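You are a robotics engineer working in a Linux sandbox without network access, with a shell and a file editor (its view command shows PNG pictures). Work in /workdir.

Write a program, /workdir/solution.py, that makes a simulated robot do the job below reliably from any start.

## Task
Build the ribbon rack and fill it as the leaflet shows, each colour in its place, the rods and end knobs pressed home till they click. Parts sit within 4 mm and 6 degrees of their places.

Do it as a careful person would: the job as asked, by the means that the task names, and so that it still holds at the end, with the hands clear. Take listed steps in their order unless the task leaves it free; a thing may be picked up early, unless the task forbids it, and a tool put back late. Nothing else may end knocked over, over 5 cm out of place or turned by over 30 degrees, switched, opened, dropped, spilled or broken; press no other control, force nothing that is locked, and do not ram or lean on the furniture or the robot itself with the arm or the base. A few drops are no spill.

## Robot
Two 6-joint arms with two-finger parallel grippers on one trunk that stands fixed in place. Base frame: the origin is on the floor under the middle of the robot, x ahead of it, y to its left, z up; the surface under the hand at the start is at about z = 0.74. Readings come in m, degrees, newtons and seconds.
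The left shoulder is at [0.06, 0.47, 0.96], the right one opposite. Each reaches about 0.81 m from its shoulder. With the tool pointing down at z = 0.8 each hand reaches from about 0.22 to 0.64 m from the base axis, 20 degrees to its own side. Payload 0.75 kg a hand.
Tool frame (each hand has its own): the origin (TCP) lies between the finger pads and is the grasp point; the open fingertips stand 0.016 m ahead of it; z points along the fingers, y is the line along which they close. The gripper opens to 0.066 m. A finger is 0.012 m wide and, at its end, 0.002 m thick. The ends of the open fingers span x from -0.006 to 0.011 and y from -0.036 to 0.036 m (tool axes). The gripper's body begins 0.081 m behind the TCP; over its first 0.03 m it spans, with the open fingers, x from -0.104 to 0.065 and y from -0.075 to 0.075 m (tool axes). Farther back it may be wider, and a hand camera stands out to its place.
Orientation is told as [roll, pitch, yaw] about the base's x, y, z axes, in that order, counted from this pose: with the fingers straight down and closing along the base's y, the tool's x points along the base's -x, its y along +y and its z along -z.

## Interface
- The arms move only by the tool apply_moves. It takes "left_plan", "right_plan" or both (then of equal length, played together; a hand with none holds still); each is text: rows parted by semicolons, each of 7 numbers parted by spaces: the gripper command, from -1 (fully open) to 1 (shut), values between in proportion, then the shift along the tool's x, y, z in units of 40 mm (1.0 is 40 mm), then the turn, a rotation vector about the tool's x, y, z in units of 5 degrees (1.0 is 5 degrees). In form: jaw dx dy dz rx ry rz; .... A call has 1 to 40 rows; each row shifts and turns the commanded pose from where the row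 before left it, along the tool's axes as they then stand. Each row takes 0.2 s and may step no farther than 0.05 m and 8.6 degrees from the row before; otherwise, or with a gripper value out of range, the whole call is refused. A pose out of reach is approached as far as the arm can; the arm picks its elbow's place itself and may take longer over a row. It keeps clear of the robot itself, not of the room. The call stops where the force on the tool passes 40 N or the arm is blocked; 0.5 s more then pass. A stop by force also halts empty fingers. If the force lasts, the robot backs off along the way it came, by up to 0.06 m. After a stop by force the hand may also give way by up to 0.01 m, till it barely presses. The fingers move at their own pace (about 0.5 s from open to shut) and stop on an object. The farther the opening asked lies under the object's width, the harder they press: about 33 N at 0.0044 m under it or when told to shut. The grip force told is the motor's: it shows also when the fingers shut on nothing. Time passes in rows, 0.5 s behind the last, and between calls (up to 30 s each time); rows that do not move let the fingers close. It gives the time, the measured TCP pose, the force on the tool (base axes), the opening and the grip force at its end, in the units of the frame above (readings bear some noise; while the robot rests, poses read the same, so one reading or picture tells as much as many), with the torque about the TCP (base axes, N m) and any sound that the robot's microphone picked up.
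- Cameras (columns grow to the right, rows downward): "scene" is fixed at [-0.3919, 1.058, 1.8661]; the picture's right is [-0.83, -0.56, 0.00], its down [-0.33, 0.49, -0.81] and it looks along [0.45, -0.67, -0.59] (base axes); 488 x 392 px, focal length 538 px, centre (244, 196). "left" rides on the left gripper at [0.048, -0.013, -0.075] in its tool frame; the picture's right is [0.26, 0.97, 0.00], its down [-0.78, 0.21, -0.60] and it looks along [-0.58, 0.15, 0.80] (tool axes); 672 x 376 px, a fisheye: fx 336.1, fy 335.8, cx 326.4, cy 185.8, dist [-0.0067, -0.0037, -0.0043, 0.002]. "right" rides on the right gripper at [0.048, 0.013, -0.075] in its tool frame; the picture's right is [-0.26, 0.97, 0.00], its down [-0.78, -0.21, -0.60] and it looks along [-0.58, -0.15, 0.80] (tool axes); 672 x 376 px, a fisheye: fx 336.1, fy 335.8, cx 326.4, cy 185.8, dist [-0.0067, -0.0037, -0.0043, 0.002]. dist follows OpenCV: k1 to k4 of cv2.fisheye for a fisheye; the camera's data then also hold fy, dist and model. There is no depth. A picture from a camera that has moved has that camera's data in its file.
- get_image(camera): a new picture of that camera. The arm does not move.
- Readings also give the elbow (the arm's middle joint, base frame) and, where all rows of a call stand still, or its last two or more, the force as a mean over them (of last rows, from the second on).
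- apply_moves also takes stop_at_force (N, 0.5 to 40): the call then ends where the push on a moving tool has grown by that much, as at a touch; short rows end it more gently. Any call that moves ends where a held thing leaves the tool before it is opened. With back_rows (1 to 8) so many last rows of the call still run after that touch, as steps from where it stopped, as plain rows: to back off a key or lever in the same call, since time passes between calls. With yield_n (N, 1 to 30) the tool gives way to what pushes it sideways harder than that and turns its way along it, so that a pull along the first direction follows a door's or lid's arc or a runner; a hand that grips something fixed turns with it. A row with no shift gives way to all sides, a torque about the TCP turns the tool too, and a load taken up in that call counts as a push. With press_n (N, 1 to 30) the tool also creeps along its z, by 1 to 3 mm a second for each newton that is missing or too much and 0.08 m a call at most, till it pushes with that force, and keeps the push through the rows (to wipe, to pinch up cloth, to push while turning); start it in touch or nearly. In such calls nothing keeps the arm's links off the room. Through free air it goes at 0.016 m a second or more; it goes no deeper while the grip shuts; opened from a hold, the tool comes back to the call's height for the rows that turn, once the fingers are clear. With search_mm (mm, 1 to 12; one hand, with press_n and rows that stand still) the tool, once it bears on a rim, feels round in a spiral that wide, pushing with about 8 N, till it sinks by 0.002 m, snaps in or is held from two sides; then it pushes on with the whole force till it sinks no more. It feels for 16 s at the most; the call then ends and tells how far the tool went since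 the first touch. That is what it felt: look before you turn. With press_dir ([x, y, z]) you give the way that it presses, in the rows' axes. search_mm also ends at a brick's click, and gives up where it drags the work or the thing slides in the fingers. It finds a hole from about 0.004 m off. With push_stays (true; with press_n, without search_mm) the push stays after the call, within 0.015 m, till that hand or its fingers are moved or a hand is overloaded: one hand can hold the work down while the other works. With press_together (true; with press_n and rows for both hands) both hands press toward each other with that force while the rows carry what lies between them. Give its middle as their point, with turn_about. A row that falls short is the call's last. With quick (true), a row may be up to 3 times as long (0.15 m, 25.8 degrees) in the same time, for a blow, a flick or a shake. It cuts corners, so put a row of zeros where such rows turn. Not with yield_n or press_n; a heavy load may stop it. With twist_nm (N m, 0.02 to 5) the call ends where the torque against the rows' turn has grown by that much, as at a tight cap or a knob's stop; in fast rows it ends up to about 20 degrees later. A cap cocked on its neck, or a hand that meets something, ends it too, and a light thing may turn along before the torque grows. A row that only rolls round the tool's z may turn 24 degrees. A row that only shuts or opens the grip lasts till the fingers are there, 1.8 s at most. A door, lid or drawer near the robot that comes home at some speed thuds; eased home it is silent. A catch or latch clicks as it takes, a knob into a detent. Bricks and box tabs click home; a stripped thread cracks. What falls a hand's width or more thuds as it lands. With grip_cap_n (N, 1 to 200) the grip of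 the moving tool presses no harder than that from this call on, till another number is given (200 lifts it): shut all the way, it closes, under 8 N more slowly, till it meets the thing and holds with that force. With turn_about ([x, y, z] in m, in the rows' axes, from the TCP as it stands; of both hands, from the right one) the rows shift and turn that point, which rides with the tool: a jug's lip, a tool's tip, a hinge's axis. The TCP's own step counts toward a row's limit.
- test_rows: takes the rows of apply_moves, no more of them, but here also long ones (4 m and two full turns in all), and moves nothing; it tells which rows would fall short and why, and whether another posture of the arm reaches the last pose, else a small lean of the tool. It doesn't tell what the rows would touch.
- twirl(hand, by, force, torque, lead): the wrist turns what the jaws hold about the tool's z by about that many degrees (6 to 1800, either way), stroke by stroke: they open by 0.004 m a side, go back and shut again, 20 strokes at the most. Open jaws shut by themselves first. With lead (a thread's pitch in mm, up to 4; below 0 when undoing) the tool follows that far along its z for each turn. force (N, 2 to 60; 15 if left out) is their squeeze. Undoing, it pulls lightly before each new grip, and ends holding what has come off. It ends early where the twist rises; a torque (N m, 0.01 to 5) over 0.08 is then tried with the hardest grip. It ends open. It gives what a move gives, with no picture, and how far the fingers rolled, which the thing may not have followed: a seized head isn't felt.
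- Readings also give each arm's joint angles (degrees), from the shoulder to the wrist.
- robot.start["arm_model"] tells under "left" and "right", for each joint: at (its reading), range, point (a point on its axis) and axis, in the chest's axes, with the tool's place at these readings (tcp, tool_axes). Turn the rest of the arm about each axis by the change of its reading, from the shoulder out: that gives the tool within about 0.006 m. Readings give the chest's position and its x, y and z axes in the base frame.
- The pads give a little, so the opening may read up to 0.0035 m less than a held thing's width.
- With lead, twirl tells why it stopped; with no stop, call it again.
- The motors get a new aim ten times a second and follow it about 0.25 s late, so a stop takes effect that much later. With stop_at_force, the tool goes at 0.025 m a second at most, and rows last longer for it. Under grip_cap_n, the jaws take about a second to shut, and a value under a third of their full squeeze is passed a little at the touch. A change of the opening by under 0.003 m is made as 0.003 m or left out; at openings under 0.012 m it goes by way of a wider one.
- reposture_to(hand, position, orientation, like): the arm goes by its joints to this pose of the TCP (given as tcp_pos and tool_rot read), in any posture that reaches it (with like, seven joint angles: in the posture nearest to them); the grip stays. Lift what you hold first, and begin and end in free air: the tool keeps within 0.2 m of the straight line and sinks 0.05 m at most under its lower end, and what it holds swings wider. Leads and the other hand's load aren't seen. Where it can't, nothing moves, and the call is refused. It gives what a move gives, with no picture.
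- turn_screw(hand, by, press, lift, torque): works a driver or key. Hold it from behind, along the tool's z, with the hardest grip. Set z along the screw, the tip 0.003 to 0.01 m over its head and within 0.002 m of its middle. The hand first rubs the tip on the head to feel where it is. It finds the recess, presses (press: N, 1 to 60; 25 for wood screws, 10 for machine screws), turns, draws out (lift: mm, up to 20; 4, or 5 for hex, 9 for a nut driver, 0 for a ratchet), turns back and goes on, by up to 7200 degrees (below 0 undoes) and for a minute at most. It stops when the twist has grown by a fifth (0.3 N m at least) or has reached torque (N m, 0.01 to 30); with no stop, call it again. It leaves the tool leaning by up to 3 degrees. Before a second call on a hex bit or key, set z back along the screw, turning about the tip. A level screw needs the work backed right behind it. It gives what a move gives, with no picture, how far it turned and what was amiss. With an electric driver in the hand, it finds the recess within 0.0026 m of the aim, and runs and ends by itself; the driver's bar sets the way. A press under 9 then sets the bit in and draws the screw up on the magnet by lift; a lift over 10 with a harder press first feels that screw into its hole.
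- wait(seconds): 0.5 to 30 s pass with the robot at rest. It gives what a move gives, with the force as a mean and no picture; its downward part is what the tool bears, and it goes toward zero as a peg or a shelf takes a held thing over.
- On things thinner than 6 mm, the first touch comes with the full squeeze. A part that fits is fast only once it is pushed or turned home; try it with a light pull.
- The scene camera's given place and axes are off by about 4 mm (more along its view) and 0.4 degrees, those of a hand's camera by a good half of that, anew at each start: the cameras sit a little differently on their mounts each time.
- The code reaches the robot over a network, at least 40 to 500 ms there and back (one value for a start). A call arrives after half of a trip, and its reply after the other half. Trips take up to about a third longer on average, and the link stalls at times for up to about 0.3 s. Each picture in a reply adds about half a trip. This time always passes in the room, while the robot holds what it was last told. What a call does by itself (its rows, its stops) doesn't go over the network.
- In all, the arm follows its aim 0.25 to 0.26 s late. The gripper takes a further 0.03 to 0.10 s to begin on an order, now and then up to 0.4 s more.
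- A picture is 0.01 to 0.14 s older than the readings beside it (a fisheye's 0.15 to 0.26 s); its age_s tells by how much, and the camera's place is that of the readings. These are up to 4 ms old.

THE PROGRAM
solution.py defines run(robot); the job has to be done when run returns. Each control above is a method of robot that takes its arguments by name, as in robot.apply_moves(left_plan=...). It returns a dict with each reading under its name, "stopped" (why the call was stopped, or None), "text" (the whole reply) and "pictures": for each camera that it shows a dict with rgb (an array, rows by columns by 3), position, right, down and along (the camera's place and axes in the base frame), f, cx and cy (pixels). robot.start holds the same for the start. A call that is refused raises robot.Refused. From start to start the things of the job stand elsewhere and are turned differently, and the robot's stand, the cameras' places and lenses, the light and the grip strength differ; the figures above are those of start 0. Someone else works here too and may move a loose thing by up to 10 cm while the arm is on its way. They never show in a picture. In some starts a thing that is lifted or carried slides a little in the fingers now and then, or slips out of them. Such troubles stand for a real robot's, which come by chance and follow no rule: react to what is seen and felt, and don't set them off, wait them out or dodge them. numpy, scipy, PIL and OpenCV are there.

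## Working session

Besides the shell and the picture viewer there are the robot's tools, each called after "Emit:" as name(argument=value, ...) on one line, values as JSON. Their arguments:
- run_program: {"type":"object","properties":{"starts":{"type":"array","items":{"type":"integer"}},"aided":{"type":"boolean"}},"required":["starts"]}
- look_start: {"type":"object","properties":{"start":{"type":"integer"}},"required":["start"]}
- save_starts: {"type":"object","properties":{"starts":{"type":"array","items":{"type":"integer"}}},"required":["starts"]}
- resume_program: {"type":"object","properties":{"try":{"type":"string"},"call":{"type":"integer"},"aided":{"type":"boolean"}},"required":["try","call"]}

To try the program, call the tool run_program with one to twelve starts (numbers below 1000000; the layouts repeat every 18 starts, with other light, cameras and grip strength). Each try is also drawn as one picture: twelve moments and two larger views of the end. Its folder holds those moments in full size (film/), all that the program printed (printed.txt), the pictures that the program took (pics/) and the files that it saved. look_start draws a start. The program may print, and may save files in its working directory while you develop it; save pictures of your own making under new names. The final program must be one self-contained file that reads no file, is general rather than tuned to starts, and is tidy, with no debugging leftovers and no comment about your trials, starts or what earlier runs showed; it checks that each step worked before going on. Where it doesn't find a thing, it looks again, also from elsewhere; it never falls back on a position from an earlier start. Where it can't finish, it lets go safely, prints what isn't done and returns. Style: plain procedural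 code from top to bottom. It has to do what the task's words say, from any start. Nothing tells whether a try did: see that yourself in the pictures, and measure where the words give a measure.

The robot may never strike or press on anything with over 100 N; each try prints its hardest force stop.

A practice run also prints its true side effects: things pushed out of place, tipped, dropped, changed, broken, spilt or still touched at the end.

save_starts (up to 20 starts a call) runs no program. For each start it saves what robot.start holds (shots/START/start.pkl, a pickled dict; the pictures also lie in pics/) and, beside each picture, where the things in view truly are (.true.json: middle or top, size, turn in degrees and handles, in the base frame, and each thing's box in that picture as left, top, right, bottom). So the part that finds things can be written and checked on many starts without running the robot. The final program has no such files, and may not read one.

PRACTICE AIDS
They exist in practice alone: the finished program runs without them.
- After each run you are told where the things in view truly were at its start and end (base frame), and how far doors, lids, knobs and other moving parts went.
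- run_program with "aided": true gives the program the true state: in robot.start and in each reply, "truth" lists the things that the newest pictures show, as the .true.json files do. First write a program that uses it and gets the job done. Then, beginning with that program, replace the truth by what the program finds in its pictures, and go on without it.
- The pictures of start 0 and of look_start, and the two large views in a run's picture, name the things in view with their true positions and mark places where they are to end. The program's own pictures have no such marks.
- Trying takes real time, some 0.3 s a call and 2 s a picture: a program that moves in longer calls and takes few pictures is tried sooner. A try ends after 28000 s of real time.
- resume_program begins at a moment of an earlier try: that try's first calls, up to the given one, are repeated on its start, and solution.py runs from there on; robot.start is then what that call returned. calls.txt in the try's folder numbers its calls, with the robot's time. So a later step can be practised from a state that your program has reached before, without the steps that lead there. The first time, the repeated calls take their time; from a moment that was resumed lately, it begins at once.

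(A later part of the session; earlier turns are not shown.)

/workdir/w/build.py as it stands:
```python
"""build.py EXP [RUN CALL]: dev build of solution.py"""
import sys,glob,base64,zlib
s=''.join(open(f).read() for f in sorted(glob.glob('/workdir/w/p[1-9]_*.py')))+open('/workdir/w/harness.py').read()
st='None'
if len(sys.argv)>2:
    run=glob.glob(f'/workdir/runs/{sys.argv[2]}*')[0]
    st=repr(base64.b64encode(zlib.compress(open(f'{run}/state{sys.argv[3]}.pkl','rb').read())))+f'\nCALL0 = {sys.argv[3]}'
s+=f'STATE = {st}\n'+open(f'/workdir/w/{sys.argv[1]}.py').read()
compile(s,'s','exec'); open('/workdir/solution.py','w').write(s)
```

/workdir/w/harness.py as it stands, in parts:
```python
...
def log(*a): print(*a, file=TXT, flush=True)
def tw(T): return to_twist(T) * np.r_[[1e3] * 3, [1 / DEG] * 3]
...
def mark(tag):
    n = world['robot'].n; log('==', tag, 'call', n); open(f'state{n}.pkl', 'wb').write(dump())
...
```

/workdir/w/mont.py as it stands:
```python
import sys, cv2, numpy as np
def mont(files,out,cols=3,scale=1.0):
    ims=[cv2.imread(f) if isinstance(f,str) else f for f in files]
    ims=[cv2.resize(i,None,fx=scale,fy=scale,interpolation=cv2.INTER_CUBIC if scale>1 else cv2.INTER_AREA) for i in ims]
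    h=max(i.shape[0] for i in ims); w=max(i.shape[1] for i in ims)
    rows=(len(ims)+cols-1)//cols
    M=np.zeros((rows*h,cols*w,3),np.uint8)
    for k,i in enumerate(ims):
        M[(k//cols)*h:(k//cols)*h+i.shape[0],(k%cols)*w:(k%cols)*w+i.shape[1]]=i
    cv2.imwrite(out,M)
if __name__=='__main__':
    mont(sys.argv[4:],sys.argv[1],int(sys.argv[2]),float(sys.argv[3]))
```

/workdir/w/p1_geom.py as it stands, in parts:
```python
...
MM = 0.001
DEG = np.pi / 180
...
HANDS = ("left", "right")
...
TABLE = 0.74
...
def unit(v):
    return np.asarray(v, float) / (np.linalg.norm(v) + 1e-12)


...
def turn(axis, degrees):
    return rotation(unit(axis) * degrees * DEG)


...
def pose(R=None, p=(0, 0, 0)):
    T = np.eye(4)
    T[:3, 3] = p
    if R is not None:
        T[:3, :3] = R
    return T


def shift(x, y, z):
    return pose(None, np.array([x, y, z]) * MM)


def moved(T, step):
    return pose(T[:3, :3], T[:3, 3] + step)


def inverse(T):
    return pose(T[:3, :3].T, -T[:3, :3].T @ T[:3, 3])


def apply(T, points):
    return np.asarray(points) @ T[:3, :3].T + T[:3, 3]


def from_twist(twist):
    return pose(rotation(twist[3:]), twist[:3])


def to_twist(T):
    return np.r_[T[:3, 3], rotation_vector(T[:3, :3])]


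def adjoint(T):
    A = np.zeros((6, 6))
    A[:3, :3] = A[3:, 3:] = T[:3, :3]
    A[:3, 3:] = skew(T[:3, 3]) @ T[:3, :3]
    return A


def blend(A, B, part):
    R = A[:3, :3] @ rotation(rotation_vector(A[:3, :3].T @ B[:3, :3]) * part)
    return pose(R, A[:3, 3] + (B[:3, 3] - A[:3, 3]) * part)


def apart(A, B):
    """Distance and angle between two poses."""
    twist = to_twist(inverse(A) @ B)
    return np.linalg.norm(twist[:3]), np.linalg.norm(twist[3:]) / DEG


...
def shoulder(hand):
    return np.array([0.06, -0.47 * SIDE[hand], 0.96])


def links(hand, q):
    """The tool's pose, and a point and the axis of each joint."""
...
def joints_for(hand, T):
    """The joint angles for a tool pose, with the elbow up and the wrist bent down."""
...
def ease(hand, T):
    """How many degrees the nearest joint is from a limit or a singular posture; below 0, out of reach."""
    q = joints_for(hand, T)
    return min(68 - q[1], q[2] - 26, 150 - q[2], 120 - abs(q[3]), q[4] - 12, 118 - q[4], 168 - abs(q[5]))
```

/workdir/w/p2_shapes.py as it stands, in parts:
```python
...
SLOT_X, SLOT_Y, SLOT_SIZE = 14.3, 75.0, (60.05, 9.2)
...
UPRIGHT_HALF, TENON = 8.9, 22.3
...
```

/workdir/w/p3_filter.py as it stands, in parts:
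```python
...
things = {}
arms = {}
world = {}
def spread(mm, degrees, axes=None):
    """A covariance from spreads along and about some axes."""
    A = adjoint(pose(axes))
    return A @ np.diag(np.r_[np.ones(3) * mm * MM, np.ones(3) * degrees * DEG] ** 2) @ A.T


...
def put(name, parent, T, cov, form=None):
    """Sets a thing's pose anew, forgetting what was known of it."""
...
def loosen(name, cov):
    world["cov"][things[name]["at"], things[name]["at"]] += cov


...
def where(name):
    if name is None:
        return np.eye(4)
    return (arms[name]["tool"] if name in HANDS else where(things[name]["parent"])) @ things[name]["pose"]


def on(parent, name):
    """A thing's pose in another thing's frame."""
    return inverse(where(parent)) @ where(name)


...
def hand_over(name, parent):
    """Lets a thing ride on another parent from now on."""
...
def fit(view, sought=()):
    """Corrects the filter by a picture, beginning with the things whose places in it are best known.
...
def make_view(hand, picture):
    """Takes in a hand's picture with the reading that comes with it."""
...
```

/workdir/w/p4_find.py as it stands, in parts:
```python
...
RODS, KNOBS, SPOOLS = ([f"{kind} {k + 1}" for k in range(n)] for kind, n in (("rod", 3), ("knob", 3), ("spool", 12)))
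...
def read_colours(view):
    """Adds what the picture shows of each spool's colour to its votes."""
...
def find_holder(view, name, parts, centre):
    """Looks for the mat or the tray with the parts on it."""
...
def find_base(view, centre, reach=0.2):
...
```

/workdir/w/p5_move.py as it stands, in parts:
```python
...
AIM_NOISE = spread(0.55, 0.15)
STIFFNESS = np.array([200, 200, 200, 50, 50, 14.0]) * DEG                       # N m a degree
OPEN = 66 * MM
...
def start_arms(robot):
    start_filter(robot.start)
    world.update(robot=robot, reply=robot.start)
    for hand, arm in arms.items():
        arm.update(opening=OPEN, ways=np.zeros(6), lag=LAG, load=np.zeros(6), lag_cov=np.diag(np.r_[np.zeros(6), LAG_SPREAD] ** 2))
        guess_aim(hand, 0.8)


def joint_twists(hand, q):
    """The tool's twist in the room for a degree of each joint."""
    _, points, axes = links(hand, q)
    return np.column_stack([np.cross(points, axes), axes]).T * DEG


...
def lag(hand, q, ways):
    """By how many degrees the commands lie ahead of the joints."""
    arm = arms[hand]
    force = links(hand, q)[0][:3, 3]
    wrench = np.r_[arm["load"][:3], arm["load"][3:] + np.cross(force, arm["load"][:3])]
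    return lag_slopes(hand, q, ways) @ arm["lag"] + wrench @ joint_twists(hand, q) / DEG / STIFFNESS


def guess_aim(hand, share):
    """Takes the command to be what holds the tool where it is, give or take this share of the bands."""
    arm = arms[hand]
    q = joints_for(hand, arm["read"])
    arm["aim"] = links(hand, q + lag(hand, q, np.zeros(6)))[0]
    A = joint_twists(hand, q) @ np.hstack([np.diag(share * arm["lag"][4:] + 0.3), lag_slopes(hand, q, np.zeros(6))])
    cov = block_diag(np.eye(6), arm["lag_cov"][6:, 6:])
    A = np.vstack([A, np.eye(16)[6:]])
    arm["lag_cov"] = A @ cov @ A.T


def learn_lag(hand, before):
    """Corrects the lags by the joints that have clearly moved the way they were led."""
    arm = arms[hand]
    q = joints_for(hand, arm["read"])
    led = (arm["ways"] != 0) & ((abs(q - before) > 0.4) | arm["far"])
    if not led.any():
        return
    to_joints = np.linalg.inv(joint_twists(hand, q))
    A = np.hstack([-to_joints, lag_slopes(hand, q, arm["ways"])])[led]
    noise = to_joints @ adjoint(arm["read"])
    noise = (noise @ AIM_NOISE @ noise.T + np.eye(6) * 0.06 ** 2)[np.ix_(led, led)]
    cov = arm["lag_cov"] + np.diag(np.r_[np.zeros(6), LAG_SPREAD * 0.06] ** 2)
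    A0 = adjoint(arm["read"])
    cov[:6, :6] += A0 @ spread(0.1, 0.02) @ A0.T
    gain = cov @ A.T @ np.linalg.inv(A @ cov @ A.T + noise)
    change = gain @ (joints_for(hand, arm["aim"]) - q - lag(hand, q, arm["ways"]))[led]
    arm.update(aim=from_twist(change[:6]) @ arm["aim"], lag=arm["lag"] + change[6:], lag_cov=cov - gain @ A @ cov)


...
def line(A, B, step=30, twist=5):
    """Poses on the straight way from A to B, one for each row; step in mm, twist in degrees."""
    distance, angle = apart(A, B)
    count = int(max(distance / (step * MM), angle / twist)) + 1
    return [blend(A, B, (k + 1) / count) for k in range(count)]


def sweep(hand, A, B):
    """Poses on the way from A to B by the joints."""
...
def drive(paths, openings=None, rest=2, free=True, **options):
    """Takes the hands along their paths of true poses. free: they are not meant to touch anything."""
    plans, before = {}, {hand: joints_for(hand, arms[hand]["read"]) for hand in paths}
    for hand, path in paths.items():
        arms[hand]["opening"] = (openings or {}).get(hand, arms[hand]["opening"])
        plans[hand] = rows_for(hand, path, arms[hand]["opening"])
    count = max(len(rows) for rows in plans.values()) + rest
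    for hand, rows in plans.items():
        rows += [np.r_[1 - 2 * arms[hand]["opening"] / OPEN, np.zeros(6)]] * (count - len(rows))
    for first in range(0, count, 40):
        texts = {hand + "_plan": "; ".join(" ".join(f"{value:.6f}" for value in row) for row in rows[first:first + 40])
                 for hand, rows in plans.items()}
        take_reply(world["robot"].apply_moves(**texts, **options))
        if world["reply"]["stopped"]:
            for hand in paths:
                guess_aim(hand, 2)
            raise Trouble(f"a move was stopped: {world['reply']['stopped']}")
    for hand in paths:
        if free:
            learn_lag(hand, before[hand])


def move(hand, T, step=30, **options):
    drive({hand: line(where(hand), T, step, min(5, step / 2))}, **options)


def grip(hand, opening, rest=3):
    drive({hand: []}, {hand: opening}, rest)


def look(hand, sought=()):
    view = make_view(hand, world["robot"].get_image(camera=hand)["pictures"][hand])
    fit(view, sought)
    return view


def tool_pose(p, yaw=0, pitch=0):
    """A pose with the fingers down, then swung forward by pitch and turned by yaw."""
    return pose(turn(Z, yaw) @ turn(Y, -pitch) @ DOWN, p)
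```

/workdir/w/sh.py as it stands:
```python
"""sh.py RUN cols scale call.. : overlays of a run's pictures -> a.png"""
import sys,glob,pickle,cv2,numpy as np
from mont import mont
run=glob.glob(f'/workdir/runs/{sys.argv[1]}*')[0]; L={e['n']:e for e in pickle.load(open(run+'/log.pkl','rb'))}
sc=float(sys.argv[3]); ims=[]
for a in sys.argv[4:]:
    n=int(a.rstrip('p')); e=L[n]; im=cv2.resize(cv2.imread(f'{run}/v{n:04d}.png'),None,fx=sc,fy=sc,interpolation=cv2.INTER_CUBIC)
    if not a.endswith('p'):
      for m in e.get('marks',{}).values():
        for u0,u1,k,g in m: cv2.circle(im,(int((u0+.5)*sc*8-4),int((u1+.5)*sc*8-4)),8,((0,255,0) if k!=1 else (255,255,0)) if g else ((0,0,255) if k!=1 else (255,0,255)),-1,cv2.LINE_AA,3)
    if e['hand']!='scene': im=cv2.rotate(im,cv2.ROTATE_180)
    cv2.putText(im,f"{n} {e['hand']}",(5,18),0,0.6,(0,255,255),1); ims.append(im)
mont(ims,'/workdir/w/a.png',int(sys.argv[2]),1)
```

```bash
cat /workdir/runs/011*/log.txt | cut -c1-200
```

```text
  #1 l t3 n8 at [520. 198. 944.] err [ 0.6  0.6 -2.6  0.1  0.3  0.1] F [1.0, -1.5, 1.8] gap 65.9 g 0.0
  #2 l t4 n3 at [514. 205. 944.] err [-0.4 -0.3 -4.9  0.4  0.3  0.1] F [7.4, -4.8, 0.7] gap 65.9 g 0.1
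  #3 l t6 n4 at [538. 180. 964.] err [-1.3  0.2 -1.6  0.  -0.1 -0.2] F [-6.9, 6.4, -1.7] gap 65.9 g 0.1
  #4 l t8 n2 at [541. 175. 968.] err [-0.6 -0.2 -0.4 -0.1 -0.1  0. ] F [-6.8, 6.5, -2.6] gap 65.9 g 0.0
  #5 l t10 n5 at [519. 222. 961.] err [ 0.1 -0.3  0.6  0.   0.  -0.1] F [8.3, -3.5, 0.6] gap 65.9 g 0.0
  #6 l t11 n2 at [514. 226. 964.] err [ 0.7  0.1  1.2  0.1 -0.1 -0. ] F [5.6, -3.5, 0.1] gap 65.9 g 0.2
  #7 l t13 n3 at [534. 185. 960.] err [-0.4 -0.2 -0.5  0.  -0.4  0.2] F [-7.1, 5.5, -2.0] gap 65.9 g 0.1
  #8 l t14 n1 at [533. 186. 958.] err [-0.2 -1.1  0.6  0.2  0.2  0.3] F [7.9, -6.2, 0.8] gap 65.9 g 0.1
  #9 l t16 n4 at [535. 191. 950.] err [ 0.  -0.7  1.3  0.2 -0.1 -0. ] F [7.6, -4.5, 0.4] gap 65.9 g 0.0
  #10 l t18 n3 at [531. 199. 943.] err [-0.1 -0.2  0.2  0.1 -0.   0. ] F [6.9, -4.4, 0.7] gap 65.9 g 0.1
  #11 l t20 n4 at [545. 222. 924.] err [ 0.2  0.2  0.5 -0.   0.2 -0.2] F [-4.7, 1.9, 0.0] gap 65.9 g 0.2
  #12 l t21 n2 at [552. 219. 921.] err [-0.1  1.2 -0.2  0.2  0.2 -0.2] F [-8.8, 4.1, -1.4] gap 65.9 g 0.0
[-2.61 -1.27 -1.23 -0.99  0.15  1.    0.5   0.16  0.22  0.14]
  #13 l t26 n15 at [498. 460. 816.] err [-1.8 -0.2 35.7 -0.5  0.6 -0.1] F [-0.2, -0.7, 1.6] gap 0.0 g 25.8
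p [498.2 459.8 812.1] F [0.2, -1.1, 1.5] lag [   0.45    5.95    0.71 -157.18    4.42 -201.94] tau [-0.46  0.55  0.38  0.03  0.11  0.03]
p [498.  459.7 808. ] F [0.6, -1.6, 2.1] lag [   0.56    5.97    0.68 -335.43    8.53  -23.61] tau [-0.68  0.87  0.71  0.04 -0.28  0.03]
p [498.  460.3 804. ] F [-0.7, -0.9, 1.5] lag [   0.73    5.99    0.62 -341.26    8.55  -17.63] tau [-0.42  0.45  0.03  0.04 -0.01  0.04]
p [497.8 460.5 800. ] F [0.4, -0.5, 1.6] lag [   0.8     6.02    0.52 -345.53    8.54  -13.22] tau [-0.24  0.64  0.48  0.04 -0.13  0.04]
p [497.9 460.6 796.3] F [1.1, -0.2, 2.6] lag [   0.88    6.08    0.48 -345.93    8.57  -12.75] tau [-0.11  1.18  1.03  0.05 -0.33  0.05]
p [497.7 461.1 792.3] F [-0.1, -0.5, 2.7] lag [   0.87    6.11    0.38 -351.76    8.59   -7.01] tau [-0.26  1.05  0.56  0.06 -0.18  0.06]
p [497.5 461.2 788.3] F [-0.1, 0.3, 2.7] lag [   0.85    6.14    0.28 -354.17    8.56   -4.7 ] tau [ 0.15  1.06  0.57 -0.02 -0.18 -0.02]
p [497.4 461.7 784.2] F [0.3, 0.0, 2.6] lag [   0.9     6.14    0.13 -355.54    8.34   -3.36] tau [ 0.    1.06  0.68  0.   -0.21  0.  ]
p [496.8 461.5 780.2] F [0.3, -0.1, 2.0] lag [   0.87    6.21    0.   -356.2     8.41   -2.73] tau [-0.02  0.78  0.49 -0.02 -0.13 -0.02]
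p [496.5 461.6 776.2] F [1.0, 0.2, 2.5] lag [   0.92    6.24   -0.18 -355.95    8.17   -2.85] tau [ 0.09  1.15  0.94  0.01 -0.32  0.02]
p [496.5 461.6 773. ] F [0.8, -0.2, 2.3] lag [   0.91    6.38   -0.31 -356.36    8.11   -2.43] tau [-0.08  1.02  0.79  0.02 -0.26  0.02]
p [495.2 461.6 767.6] F [-0.3, 0.1, 2.4] lag [   0.91    6.27   -0.45 -356.58    8.16   -2.21] tau [-0.01  0.85  0.32  0.07 -0.08  0.07]
p [494.7 461.7 764.2] F [0.4, 1.0, 2.6] lag [   0.9     6.42   -0.63 -357.3     8.16   -1.6 ] tau [ 0.41  1.07  0.66  0.   -0.21  0.03]
p [494.1 461.7 759.8] F [0.3, -0.3, 1.9] lag [   0.89    6.39   -0.82 -357.53    7.98   -1.36] tau [-0.16  0.72  0.42  0.05 -0.09  0.04]
p [494.4 461.8 759. ] F [-7.8, 1.4, 14.0] lag [   0.91    6.94   -0.99 -357.61    8.17   -1.27] tau [ 0.52  4.2  -0.37 -0.01  0.03  0.03]
p [494.6 462.  758.7] F [-18.1, 1.8, 24.4] lag [   0.94    7.58   -1.27 -357.66    8.25   -1.19] tau [ 0.66  6.47 -2.57 -0.05  0.7   0.  ]
p [494.6 462.1 758.7] F [-14.3, -2.3, 23.1] lag [ 0.4   7.56 -1.31  2.54  8.09 -1.5 ] tau [-1.06  6.74 -1.14  0.05  0.1  -0.04]
p [494.6 462.1 758.7] F [-14.7, -5.3, 22.3] lag [-0.12  7.54 -1.35  3.07  7.92 -2.05] tau [-2.38  6.39 -1.42  0.13  0.08 -0.1 ]
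p [494.6 462.1 758.7] F [-15.1, -9.7, 20.3] lag [-0.57  7.54 -1.33  4.51  7.88 -3.28] tau [-4.27  5.46 -2.05  0.25  0.13 -0.16]
p [494.7 462.1 758.7] F [-15.1, 0.7, 22.6] lag [   0.97    7.55   -1.37 -357.59    7.93   -1.07] tau [ 0.14  6.49 -1.48  0.03  0.18  0.04]
p [494.7 462.1 758.7] F [-13.4, 4.1, 22.5] lag [   1.52    7.56   -1.4  -357.76    7.92   -0.76] tau [ 1.6   6.72 -0.85 -0.05 -0.01  0.08]
p [494.7 462.  758.8] F [-14.4, 6.9, 22.3] lag [ 2.03  7.6  -1.45  1.58  7.92 -0.1 ] tau [ 2.83  6.44 -1.34 -0.15  0.12  0.1 ]
p [494.7 461.9 758.8] F [-16.5, 10.7, 22.6] lag [ 2.53  7.61 -1.5   0.93  7.89  0.55] tau [ 4.48  6.13 -2.23 -0.26  0.33  0.15]
p [494.8 462.  758.8] F [-13.7, 1.3, 19.4] lag [   0.98    7.55   -1.41 -357.36    7.79   -1.36] tau [ 0.55  5.46 -1.56 -0.1   0.25 -0.06]
  #38 l t63 n1 at [501. 463. 812.] err [ 1.5  2.5 31.9 -0.1  2.4 -0.7] F [-1.1, 0.8, -4.3] gap 0.0 g 25.6
  #39 l t68 n18 at [497. 478. 796.] err [-2.8 18.2 16.   4.6  0.3  1.2] F [2.3, 0.9, 2.1] gap 0.0 g 26.1
p [497.1 478.1 792. ] F [2.0, 1.4, 2.7] lag [ 0.15  3.93  0.21  3.   -0.28 -3.41] tau [ 0.51  1.45  1.3  -0.18  0.2   0.04]
p [496.8 478.1 788.2] F [1.9, 0.2, 1.6] lag [ 0.16  3.95  0.2   3.07 -0.31 -3.38] tau [-0.01  0.9   0.92 -0.22  0.12  0.02]
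p [495.7 478.  783.9] F [1.0, 0.3, 1.7] lag [ 0.2   3.94  0.06  3.07 -0.33 -3.27] tau [ 0.04  0.8   0.62 -0.16 -0.04  0.02]
p [496.  477.9 781.1] F [1.5, 0.9, 1.5] lag [ 0.16  4.14  0.01  3.15 -0.25 -3.47] tau [ 0.3   0.82  0.8  -0.12  0.1   0.01]
p [495.9 477.9 776.7] F [1.0, 0.9, 2.2] lag [ 0.17  4.1  -0.04  3.12 -0.12 -3.52] tau [ 0.31  1.05  0.77 -0.11  0.    0.01]
p [495.4 477.9 772.7] F [0.7, 0.1, 2.2] lag [ 0.17  4.11 -0.08  3.21 -0.14 -3.62] tau [ 0.01  0.98  0.6  -0.2  -0.09 -0.01]
p [494.6 477.8 767.8] F [0.2, 0.0, 1.5] lag [ 0.21  3.99 -0.16  3.17 -0.1  -3.33] tau [-0.06  0.55  0.23 -0.08 -0.18 -0.01]
p [494.3 477.9 764.4] F [-0.1, 0.4, 2.4] lag [ 0.2   4.12 -0.23  3.32 -0.05 -3.47] tau [ 0.09  0.92  0.35 -0.05 -0.23  0.02]
p [493.9 477.9 760. ] F [0.8, 0.6, 1.1] lag [ 0.22  4.11 -0.36  3.28  0.11 -3.48] tau [ 0.18  0.52  0.43 -0.05 -0.02 -0.  ]
p [493.6 477.9 756.6] F [1.2, -0.1, 2.2] lag [ 0.23  4.25 -0.52  3.26  0.21 -3.41] tau [-0.09  1.02  0.7  -0.28 -0.1  -0.03]
p [493.4 478.2 755.9] F [-2.0, 0.8, 7.2] lag [ 0.36  4.65 -0.58  3.25 -0.16 -3.36] tau [ 0.3   2.61  0.54 -0.18 -0.78  0.02]
p [493.5 478.3 755.6] F [-7.3, 0.7, 15.5] lag [ 0.45  5.1  -0.64  3.22 -0.53 -3.42] tau [ 0.24  5.04  0.   -0.17 -2.18  0.07]
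p [493.6 478.4 755.4] F [-7.9, 3.0, 22.2] lag [ 0.51  5.64 -0.82  3.2  -0.75 -3.46] tau [ 1.23  7.73  1.06 -0.34 -2.6   0.02]
p [493.7 478.3 755.2] F [-12.6, 2.6, 26.1] lag [ 0.54  6.13 -0.89  3.29 -1.11 -3.58] tau [ 1.12  8.4  -0.08 -0.15 -3.6  -0.02]
p [493.8 478.4 755.1] F [-14.8, 3.8, 33.1] lag [ 0.64  6.66 -1.07  3.19 -1.39 -3.54] tau [ 1.59 10.83  0.32 -0.24 -4.42 -0.03]
p [493.8 478.5 755. ] F [-18.3, -1.4, 32.1] lag [ 0.16  6.76 -1.34  2.95 -1.05 -3.71] tau [-0.43  9.67 -1.48 -0.48 -5.18 -0.1 ]
p [493.8 478.7 755. ] F [-16.5, -5.6, 30.8] lag [-0.18  6.82 -1.62  2.38 -0.82 -3.52] tau [-2.25  9.31 -1.4  -1.06 -5.24 -0.08]
p [493.8 478.8 755. ] F [-14.9, -8.0, 29.6] lag [-0.61  6.81 -1.68  2.15 -0.82 -3.58] tau [-3.3   9.06 -1.19 -1.45 -5.18 -0.04]
p [493.9 478.7 754.9] F [-11.6, 4.4, 36.2] lag [ 0.83  6.5  -0.98  2.81 -1.57 -2.85] tau [ 1.64 12.75  2.09 -0.7  -4.27  0.12]
p [493.9 478.6 754.9] F [-13.7, 6.9, 36.8] lag [ 1.25  6.5  -0.9   3.09 -1.62 -2.74] tau [ 2.72 12.66  1.6  -0.17 -4.35  0.1 ]
  #60 STOP stopped in row 2 (left hand): the force on the tool passed its limit at 44 N (the readings are from after the stop); the commanded pose is now the measured one
p [493.9 476.6 757.6] F [-1.8, -1.2, 1.4] lag [ 1.49  6.77 -0.7   3.46 -2.21 -2.96] tau [-0.52  0.07 -0.65 -0.08 -0.62 -0.04]
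p [494.7 476.6 757.1] F [1.4, 0.4, 0.9] lag [ 1.91  6.65 -0.49  3.68 -2.2  -2.77] tau [ 0.08  0.55  0.61 -0.11  0.07  0.01]
p [494.2 485.5 758. ] F [-4.6, -2.7, 1.3] lag [ 1.56  6.96 -0.9   3.4  -1.81 -2.84] tau [-1.   -0.42 -1.71  0.05 -0.98 -0.05]
  #63 l t103 n2 at [511. 478. 826.] err [10.7 18.3 45.6  1.8 -2.6  0.6] F [-0.9, 0.8, -4.0] gap 0.0 g 0.0
clock: 101.1
left_tcp_pos: [0.4942, 0.4855, 0.758]
left_tool_rot: [-31.2, -0.9, 1.1]
left_wrist_force: [-4.6, -2.7, 1.3]
left_mean force: [-5.28, -1.89, 1.62]
left_wrist_torque: [0.04, -0.06, 0.1]
left_finger_gap: 0.0
left_grip_force: 0.0
left_joint angles: [-15.5, 40.8, 0.0, 96.2, 37.1, 56.9, -39.2]
left_elbow: [0.2919, 0.5341, 1.148]
right_tcp_pos: [0.3823, -0.3986, 1.0044]
right_tool_rot: [-0.1, 0.3, 0.2]
right_wrist_force: [-0.2, -0.7, -0.3]
right_mean force: [0.12, 0.17, -0.37]
right_wrist_torque: [0.02, 0.01, -0.04]
right_finger_gap: 0.0659
right_grip_force: 0.0
right_joint angles: [12.5, -4.2, 0.0, 105.6, 0.0, 79.0, 12.3]
right_elbow: [0.0961, -0.4621, 1.264]
left joints allow a turn about the tool's z of: [130.0, -210.0]
chest position: [-0.0, -0.0, 0.96]
chest axes: [[1.0, 0.0, 0.0], [0.0, 1.0, 0.0], [0.0, 0.0, 1.0]]
stops so far: 1, the hardest at 44 N
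== end call 63
```

```bash
cd /workdir/w; python3 - <<'E'
s=open('p5_move.py').read()
s=s.replace("STIFFNESS = np.array([200, 200, 200, 50, 50, 14.0]) * DEG                       # N m a degree","STIFFNESS = np.array([2.8, 4.2, 4.0, 1.15, 2.7, 0.23])                           # N m a degree")
s=s.replace('''        guess_aim(hand, 0.8)
''','''        q = joints_for(hand, arm["read"])
        reset_aim(hand, links(hand, q + lag(hand, q, np.zeros(6)))[0], 0.7)
''')
a=s.index('def guess_aim'); b=s.index('def learn_lag')
s=s[:a]+'''def reset_aim(hand, T, share):
    """Takes T for the commanded pose, give or take a share of the bands and sags."""
    arm = arms[hand]
    q = joints_for(hand, T)
    A = joint_twists(hand, q) * share * (arm["lag"][4:] + 0.4)
    arm.update(aim=T, lag_cov=block_diag(A @ A.T, arm["lag_cov"][6:, 6:]))


'''+s[b:]
s=s.replace("guess_aim(hand, 2)",'reset_aim(hand, arms[hand]["read"], 0.7)')
s=s.replace('''    force = links(hand, q)[0][:3, 3]
    wrench = np.r_[arm["load"][:3], arm["load"][3:] + np.cross(force, arm["load"][:3])]
''','''    T = links(hand, q)[0]
    weight = -Z * arm["weight"]
    wrench = np.r_[arm["push"] - weight, np.cross(apply(T, arm["push_at"]), arm["push"]) - np.cross(T[:3, 3], weight)]
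''').replace('load=np.zeros(6), ','weight=0, push=np.zeros(3), push_at=np.zeros(3),\n                   ')
open('p5_move.py','w').write(s)
E
cat > p6_plan.py <<'E'


# ---------------------------------------------------------------- free space

def depths(solid, points):
    """About how far points, in a solid's frame, lie outside it."""
    if "planes" in solid:
        return (points @ solid["planes"].T - solid["offsets"]).max(1)
    along = (points - solid["start"]) @ solid["axis"]
    across = np.linalg.norm(points - solid["start"] - np.outer(along, solid["axis"]), axis=1)
    return np.maximum(across - solid["radius"], np.maximum(-along, along - solid["length"]))


def skin(form):
    """Points spread over a shape's surface."""
    if "skin" not in form:
        found = []
        for solid in form["solids"]:
            cell, corners = np.clip(solid["reach"] / 6, 4 * MM, 14 * MM), solid["corners"]
            parts = np.linspace(0, 1, int(2 * solid["reach"] / cell) + 2)[:, None, None, None]
            points = np.vstack([corners, (corners[:, None] * parts + corners * (1 - parts)).reshape(-1, 3)])
            points = points[depths(solid, points) > -MM]
            found.append(points[np.unique((points / cell).round(), axis=0, return_index=True)[1]])
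        form["skin"] = np.vstack(found)
    return form["skin"]


def riding(name, carrier):
    return name is not None and (name == carrier or riding(things[name]["parent"], carrier))


def obstacles(hand, but=()):
    """The solids that a hand has to keep clear of, each with the room's pose in its frame and its middle."""
    found = [(solid, inverse(T), apply(T, solid["centre"])) for name, thing in things.items()
             if thing["shape"] and not thing["lost"] and not riding(name, hand) and name not in but
             for T in [where(name)] for solid in thing["shape"]["solids"]]
    return found, np.array([middle for _, _, middle in found]), np.array([solid["reach"] for solid, _, _ in found])


def hand_points(hand, opening, loaded=False):
    """Points of a hand and, if loaded, of what it holds, in the tool's frame."""
    points = [skin(things[hand]["shape"])]
    points += [skin(things[f"{hand} finger {side}"]["shape"]) + Y * side * opening / 2 for side in (-1, 1)]
    points += [apply(thing["pose"], skin(thing["shape"])) for name, thing in things.items()
               if loaded and thing["parent"] == hand and not name.startswith(hand)]
    return np.vstack(points)


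def clearance(points, around, enough=0.03):
    """How far points of the room stay from the table and from some obstacles, up to enough."""
    solids, middles, reaches = around
    least = min(enough, points[:, 2].min() - TABLE)
    outside = np.maximum(np.maximum(points.min(0) - middles, middles - points.max(0)), 0)
    for k in np.flatnonzero(np.linalg.norm(outside, axis=1) < reaches + enough):
        least = min(least, depths(solids[k][0], apply(solids[k][1], points)).min())
    return least


def raised(hand, T, height):
    """A pose lifted to a height, and drawn toward the shoulder where the arm needs that."""
    T = moved(T, Z * max(0, height - T[2, 3]))
    inward = unit((shoulder(hand) - T[:3, 3]) * [1, 1, 0])
    return next((P for P in (moved(T, inward * k * 0.01) for k in range(20)) if ease(hand, P) > 2), T)


def route(hand, T, opening):
    """The lowest path to a pose that keeps well clear of everything."""
    here, around = where(hand), obstacles(hand)
    points, best = hand_points(hand, opening, True), None
    wanted = min([0.02] + [clearance(apply(P, points), around) - 2 * MM for P in (here, T)])
    for height in (0, 0.86, 0.91, 0.96, 1.01, 1.06):
        over = [raised(hand, P, height) if P[2, 3] < height else P for P in (here, T)]
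        path = sweep(hand, *over)
        path = line(here, over[0], 35) * (over[0] is not here) + path + line(over[1], T, 35) * (over[1] is not T)
        checks = [blend(A, B, part) for A, B in zip([here] + path, path) for part in (0.5, 1)]
        spare = min(clearance(apply(P, points), around) - min(0.02, wanted + 0.15 * min(apart(P, here)[0], apart(P, T)[0]))
                    for P in checks)
        if best is None or spare > best[0]:
            best = spare, path
        if spare >= 0:
            break
    return best[1]


def travel(goals, openings=None):
    """Takes hands to their goals through free space."""
    openings = openings or {}
    drive({hand: route(hand, T, max(arms[hand]["gap"], openings.get(hand, 0))) for hand, T in goals.items()}, openings)


def gaze(target, distance, azimuth, slant):
    """The tool's pose at which its camera has a target in the clear part of its picture."""
    R = tool_pose(target, azimuth, slant - 27)
    return R @ pose(None, -turn(Y, -27) @ Z * distance) @ shift(-48, 0, 75)


def bearing(hand, point):
    """The direction in which a point lies from a hand's shoulder."""
    way = point - shoulder(hand)
    return np.arctan2(way[1], way[0]) / DEG


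def survey():
    spots = {"left": np.array([0.45, 0.26, TABLE]), "right": np.array([0.45, -0.38, TABLE])}
    holders = {"left": ("mat", ["upright"] + RODS + KNOBS), "right": ("tray", SPOOLS)}
    for azimuth, slant in ((0, 27), (-25, 35), (25, 35)):
        travel({hand: gaze(spots[hand], 0.42, azimuth, slant) for hand in HANDS})
        for hand, (name, parts) in holders.items():
            view = make_view(hand, world["robot"].get_image(camera=hand)["pictures"][hand])
            if not things[name]["lost"] or not find_holder(view, name, parts, spots[hand][:2] + [0, 0.09 * (name == "mat")]):
                fit(view)
            if not things[name]["lost"]:
                spots[hand] = apply(where(name), [0, -0.1 * (name == "mat"), 0])
                if name == "tray":
                    read_colours(view)
    middle = (spots["left"] + spots["right"]) / 2
    for hand in HANDS:
        travel({hand: gaze(middle, 0.38, bearing(hand, middle), 35)})
        view = make_view(hand, world["robot"].get_image(camera=hand)["pictures"][hand])
        find_base(view, middle[:2])


def take(hand, name, G, width):
    """Shuts the fingers on a part at the grasp G (the tool in the part's frame) and lets it ride on the hand."""
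    grip(hand, 0, 4)
    off = to_twist(on(hand, name) @ G) * [1, 0, 1, 0, 1, 0]
    A = adjoint(G)
    put(name, hand, from_twist(off) @ inverse(G), A @ spread([1, 0.15, 1], [0.5, 1.5, 0.5]) @ A.T)
E
cat > x5.py <<'E'
def info(tag, A, B): log('   ', tag, tw(inverse(A) @ B).round(1))
def main():
    survey(); mark('survey')
    h, o = 'left', 'right'
    G = shift(12, 0, 80) @ tool_pose([0, 0, 0], 0, 28)
    back = lambda d: where('upright') @ G @ shift(0, 0, -d)
    travel({h: back(110), o: gaze(apply(where('base'), [0.014, 0.075, 0.0]), 0.27, 75, 55)}, {h: 0.045}); look(h); look(o)
    move(h, back(65)); look(h)
    move(h, back(0), 15); look(h)
    take(h, 'upright', G, 0.018); look(h)
    arms[h]['weight'] = 2.5
    move(h, moved(where(h), Z * 0.04), 10); look(h); info('inhand', inverse(G), on(h, 'upright'))
    mark('held')
    goal = lambda z, x=0, y=0: where('base') @ shift(SLOT_X + x, SLOT_Y + y, z + TENON) @ on('upright', h)
    log('q', joints_for(h, goal(0)))
    travel({h: goal(40)}); look(h); look(o); info('at', where('base') @ shift(SLOT_X, SLOT_Y, TENON), where('upright'))
    move(h, goal(15), 10); look(h); look(o); info('at', where('base') @ shift(SLOT_X, SLOT_Y, TENON), where('upright'))
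    move(h, goal(5), 5); look(h); look(o); info('at', where('base') @ shift(SLOT_X, SLOT_Y, TENON), where('upright'))
    mark('over')
    for z in (-4, -12, -24):
        move(h, goal(z), 4, free=False); look(o); info('at', where('base') @ shift(SLOT_X, SLOT_Y, TENON), where('upright'))
E
python3 build.py x5
```

```text
(no output)
```

Emit:
run_program(starts=[7])

```text
start 7: the program ran to its end; ended at 44 s after 39 calls; force stops 0; side effects: spool rack upright is still touched; picture: runs/012_start7/film.png
truly, at the start (base frame, m): rack base middle [0.439, -0.089, 0.754], turned -92.0 degrees; rack upright middle [0.447, 0.315, 0.828], turned -3.0 degrees; ribbon spool middle [0.437, -0.386, 0.774], turned -1.0 degrees; ribbon spool middle [0.534, -0.444, 0.774], turned -1.0 degrees; ribbon spool middle [0.339, -0.384, 0.774], turned -1.0 degrees; ribbon spool middle [0.536, -0.332, 0.774], turned -1.0 degrees; ribbon spool middle [0.435, -0.498, 0.774], turned -1.0 degrees; ribbon spool middle [0.338, -0.44, 0.774], turned -1.0 degrees; ribbon spool middle [0.535, -0.388, 0.774], turned -1.0 degrees; ribbon spool middle [0.337, -0.496, 0.774], turned -1.0 degrees; ribbon spool middle [0.438, -0.33, 0.774], turned -1.0 degrees; ribbon spool middle [0.533, -0.5, 0.774], turned -1.0 degrees; ribbon spool middle [0.34, -0.328, 0.774], turned -1.0 degrees; ribbon spool middle [0.436, -0.442, 0.774], turned -1.0 degrees; guide bar middle [0.329, 0.202, 0.768], turned -93.0 degrees; long rod middle [0.56, 0.195, 0.762], turned -3.0 degrees
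truly, at the end (base frame, m): rack base middle [0.439, -0.089, 0.754], turned -92.0 degrees; rack upright middle [0.457, -0.015, 0.828], turned -2.0 degrees; ribbon spool middle [0.534, -0.444, 0.774], turned -1.0 degrees; ribbon spool middle [0.339, -0.384, 0.774], turned -1.0 degrees; ribbon spool middle [0.536, -0.332, 0.774], turned -1.0 degrees; ribbon spool middle [0.435, -0.498, 0.774], turned -1.0 degrees; ribbon spool middle [0.338, -0.44, 0.774], turned -1.0 degrees; ribbon spool middle [0.535, -0.388, 0.774], turned -1.0 degrees; ribbon spool middle [0.337, -0.496, 0.774], turned -1.0 degrees; ribbon spool middle [0.438, -0.33, 0.774], turned -1.0 degrees; ribbon spool middle [0.533, -0.5, 0.774], turned -1.0 degrees; ribbon spool middle [0.34, -0.328, 0.774], turned -1.0 degrees; guide bar middle [0.329, 0.202, 0.768], turned -93.0 degrees; long rod middle [0.56, 0.195, 0.762], turned -3.0 degrees; end knob middle [0.398, 0.243, 0.759], turned -3.0 degrees; medium rod middle [0.509, 0.207, 0.762], turned -3.0 degrees
calls 39 real 45
```

```bash
cat /workdir/runs/012*/log.txt | cut -c1-170 | tail -n +19
```

```text
  #13 r see mat:22/0.91 tray:56/0.98 base:195/0.68 rod1:28/1.00 rod2:7/1.00 s5:32/1.00 s6:40/0.90 s7:36/0.92 s8:14/0.71 s9:26/0.96 s10:32/0.84 s11:33/0.94 s12:28/0.93
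  #13 r see mat:22/0.91 tray:56/0.98 base:173/0.18 rod1:28/1.00 rod2:7/1.00 s5:32/1.00 s6:40/0.90 s7:36/0.92 s8:14/0.71 s9:26/0.96 s10:32/0.84 s11:33/0.94 s12:28/0.93
  #13 r see mat:22/0.91 tray:56/0.98 base:176/0.95 rod1:28/1.00 rod2:7/1.00 s5:32/1.00 s6:40/0.90 s7:36/0.92 s8:14/0.71 s9:26/0.96 s10:32/0.88 s11:33/0.94 s12:28/0.93
  #13 r see mat:22/0.91 tray:56/0.98 base:156/0.20 rod1:28/1.00 rod2:7/1.00 s5:32/1.00 s6:40/0.90 s7:36/0.92 s8:14/0.71 s9:26/0.96 s10:32/0.84 s11:33/0.94 s12:28/0.93
== survey call 13
  #14 l t20 n8 at [402. 316. 947.] err [-2.   0.1  1.6 -0.2 -0.1  0. ] F [4.6, -3.2, -0.6] gap 45.1 g 0.1
  #14 r t20 n6 at [ 416. -156.  878.] err [-1.5 -0.6 -1.6 -0.1  0.4  0.1] F [-3.8, -1.8, -0.1] gap 65.9 g 0.1
  #15 l see mat:46/0.93 base:24/0.83 up:102/1.00 rod1:56/0.91 rod2:66/0.86
  #16 r see mat:31/0.90 base:212/0.99 up:72/0.96 rod1:28/0.93 rod2:26/0.85 rod3:24/0.79 knob1:9/1.00 knob2:8/1.00 knob3:9/1.00
  #17 l t22 n2 at [425. 316. 907.] err [-0.2  1.6  1.6  0.1 -0.1  0.1] F [-4.9, 2.0, 0.5] gap 45.1 g 0.1
  #18 l see mat:54/0.63 base:17/1.00 up:122/0.99 rod1:81/0.86 rod2:85/0.82
  #19 l t25 n5 at [455. 314. 848.] err [-0.9  0.4 -0.2  0.1  0.  -0.2] F [-4.3, 1.9, 1.1] gap 45.1 g 0.0
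  #20 l see mat:31/0.94 up:122/0.99 rod1:61/0.74 rod2:89/0.73
  #21 l t27 n0 at [457. 314. 848.] err  F [-5.7, 2.2, 1.6] gap 17.8 g 33.4
  #22 l see mat:23/0.91 rod1:93/0.74 rod2:89/0.79
  #23 l t29 n5 at [457. 314. 886.] err [ 0.2  0.4 -2.3  0.4  0.2  0.2] F [1.2, -0.4, -6.8] gap 17.8 g 32.9
  #24 l see mat:64/0.62 base:6/1.00 rod1:90/0.84 rod2:51/0.84
    inhand [-0.7 -0.   0.1  0.  -0.1 -0. ]
== held call 24
q [ 57.02  55.16  41.71 -24.4   68.17  61.29]
  #25 l t33 n10 at [469. -17. 908.] err [ 1.   1.2 -1.6  0.1 -0.1 -0. ] F [-6.9, 11.1, -4.8] gap 17.8 g 32.8
  #26 l see mat:43/0.86 tray:16/1.00 base:59/1.00 rod1:53/0.83 rod2:49/0.90 rod3:30/0.97
  #27 r see base:211/0.99 up:138/0.95
    at [ 2.4  0.2 38.8 -0.8 -0.1 -0.3]
  #28 l t35 n3 at [467. -18. 884.] err [-0.3  0.6 -0.8 -0.3 -0.  -0.1] F [1.2, -2.4, -0.6] gap 17.8 g 33.0
  #29 l see f-1:71/0.82 mat:39/0.95 tray:15/1.00 base:73/1.00 up:82/0.99 rod1:54/0.87 rod2:48/0.77 rod3:33/0.94
  #30 r see base:169/0.90 up:138/0.93
    at [-1.   0.3 14.2 -0.6 -0.  -0.1]
  #31 l t37 n2 at [467. -19. 874.] err [ 0.5 -0.5  0.4 -0.2  0.3  0.2] F [-6.2, 10.8, -2.8] gap 17.8 g 32.9
  #32 l see f-1:71/0.83 mat:40/0.93 tray:15/1.00 base:76/0.95 up:80/0.95 rod1:54/0.91 rod2:47/0.87 rod3:33/0.97
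  #33 r see base:127/1.00 up:154/0.98
    at [-0.3 -1.   5.4 -0.2  0.2  0.2]
== over call 33
  #34 l t40 n3 at [468. -19. 867.] err [ 1.1 -0.3  2.8 -0.1  0.1  0.2] F [1.7, -1.0, 2.3] gap 17.8 g 32.7
  #35 r see base:123/0.99 up:114/0.96
    at [ 0.5 -0.4 -1.1 -0.   0.2  0.2]
  #36 l t42 n3 at [468. -19. 858.] err [ 1.2 -0.3  1.6  0.1 -0.2  0.1] F [2.8, -1.2, 0.1] gap 17.8 g 32.9
  #37 r see base:120/1.00 up:107/0.95
    at [  0.9  -0.1 -10.5   0.2   0.    0.1]
  #38 l t44 n4 at [468. -19. 847.] err [ 1.1 -0.7  2.2  0.2 -0.3 -0.1] F [0.9, -4.0, 11.0] gap 17.8 g 33.0
  #39 r see base:115/1.00 up:109/0.95
    at [  1.4   0.1 -21.6   0.4  -0.1  -0.1]
== end call 39
```

```bash
cd /workdir/w; python3 sh.py 012 2 1.0 20 24 32 33; cat > x6.py <<'E'
def info(tag, A, B): log('   ', tag, tw(inverse(A) @ B).round(1))
def main():
    h, o = 'left', 'right'
    goal = lambda z, x=0, y=0, a=0: where('base') @ shift(SLOT_X + x, SLOT_Y + y, z + TENON) @ pose(turn(Z, a)) @ on('upright', h)
    at = lambda t: info(t, where('base') @ shift(SLOT_X, SLOT_Y, TENON), where('upright'))
    for x, y, a in ((0, 1.5, 0), (0, -3, 0), (3, 0, 0), (0, 0, 2), (0, 4.5, 0), (0, 0, 0)):
        log('try', x, y, a)
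        move(h, goal(12, x, y, a), 5); move(h, goal(3, x, y, a), 4); look(o); at('before')
        move(h, goal(-9, x, y, a), 3, free=False); loosen('upright', spread(0.5, 0.5)); look(o); at('after'); log(where('base')[:3, 3] * 1e3)
        move(h, moved(where(h), Z * 0.012), 4)
    move(h, goal(3), 4); move(h, goal(-12), 4, free=False);  move(h, goal(-26), 4, free=False)
    for k in range(4): move(h, goal(-32 - 6 * k), 4, free=False)
    move(h, goal(-20), 4, free=False); move(h, goal(-10), 4, free=False); look(o); at('pulled')
    move(h, goal(-26), 4, free=False)
    arms[h]['weight'] = 0
    hand_over('upright', 'base'); grip(h, 0.045); move(h, where(h) @ shift(0, 0, -80)); look(h); look(o); at('end')
E
python3 build.py x6 012 33
```

```text
(no output)
```

View /workdir/w/a.png

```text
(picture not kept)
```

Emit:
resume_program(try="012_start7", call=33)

```text
start 7: the program ran to its end; ended at 108 s after 51 calls; force stops 0; side effects: none; picture: runs/013_start7/film.png
truly, at the start (base frame, m): rack base middle [0.439, -0.089, 0.754], turned -92.0 degrees; rack upright middle [0.447, 0.315, 0.828], turned -3.0 degrees; ribbon spool middle [0.437, -0.386, 0.774], turned -1.0 degrees; ribbon spool middle [0.534, -0.444, 0.774], turned -1.0 degrees; ribbon spool middle [0.339, -0.384, 0.774], turned -1.0 degrees; ribbon spool middle [0.536, -0.332, 0.774], turned -1.0 degrees; ribbon spool middle [0.435, -0.498, 0.774], turned -1.0 degrees; ribbon spool middle [0.338, -0.44, 0.774], turned -1.0 degrees; ribbon spool middle [0.535, -0.388, 0.774], turned -1.0 degrees; ribbon spool middle [0.337, -0.496, 0.774], turned -1.0 degrees; ribbon spool middle [0.438, -0.33, 0.774], turned -1.0 degrees; ribbon spool middle [0.533, -0.5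, 0.774], turned -1.0 degrees; ribbon spool middle [0.34, -0.328, 0.774], turned -1.0 degrees; ribbon spool middle [0.436, -0.442, 0.774], turned -1.0 degrees; guide bar middle [0.329, 0.202, 0.768], turned -93.0 degrees; long rod middle [0.56, 0.195, 0.762], turned -3.0 degrees
truly, at the end (base frame, m): rack base middle [0.439, -0.089, 0.754], turned -92.0 degrees; rack upright middle [0.457, -0.015, 0.828], turned -2.0 degrees; ribbon spool middle [0.534, -0.444, 0.774], turned -1.0 degrees; ribbon spool middle [0.339, -0.384, 0.774], turned -1.0 degrees; ribbon spool middle [0.536, -0.332, 0.774], turned -1.0 degrees; ribbon spool middle [0.435, -0.498, 0.774], turned -1.0 degrees; ribbon spool middle [0.338, -0.44, 0.774], turned -1.0 degrees; ribbon spool middle [0.535, -0.388, 0.774], turned -1.0 degrees; ribbon spool middle [0.337, -0.496, 0.774], turned -1.0 degrees; ribbon spool middle [0.438, -0.33, 0.774], turned -1.0 degrees; ribbon spool middle [0.533, -0.5, 0.774], turned -1.0 degrees; ribbon spool middle [0.34, -0.328, 0.774], turned -1.0 degrees; guide bar middle [0.329, 0.202, 0.768], turned -93.0 degrees; long rod middle [0.56, 0.195, 0.762], turned -3.0 degrees; end knob middle [0.398, 0.243, 0.759], turned -3.0 degrees; medium rod middle [0.509, 0.207, 0.762], turned -3.0 degrees
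calls 84 real 71
```

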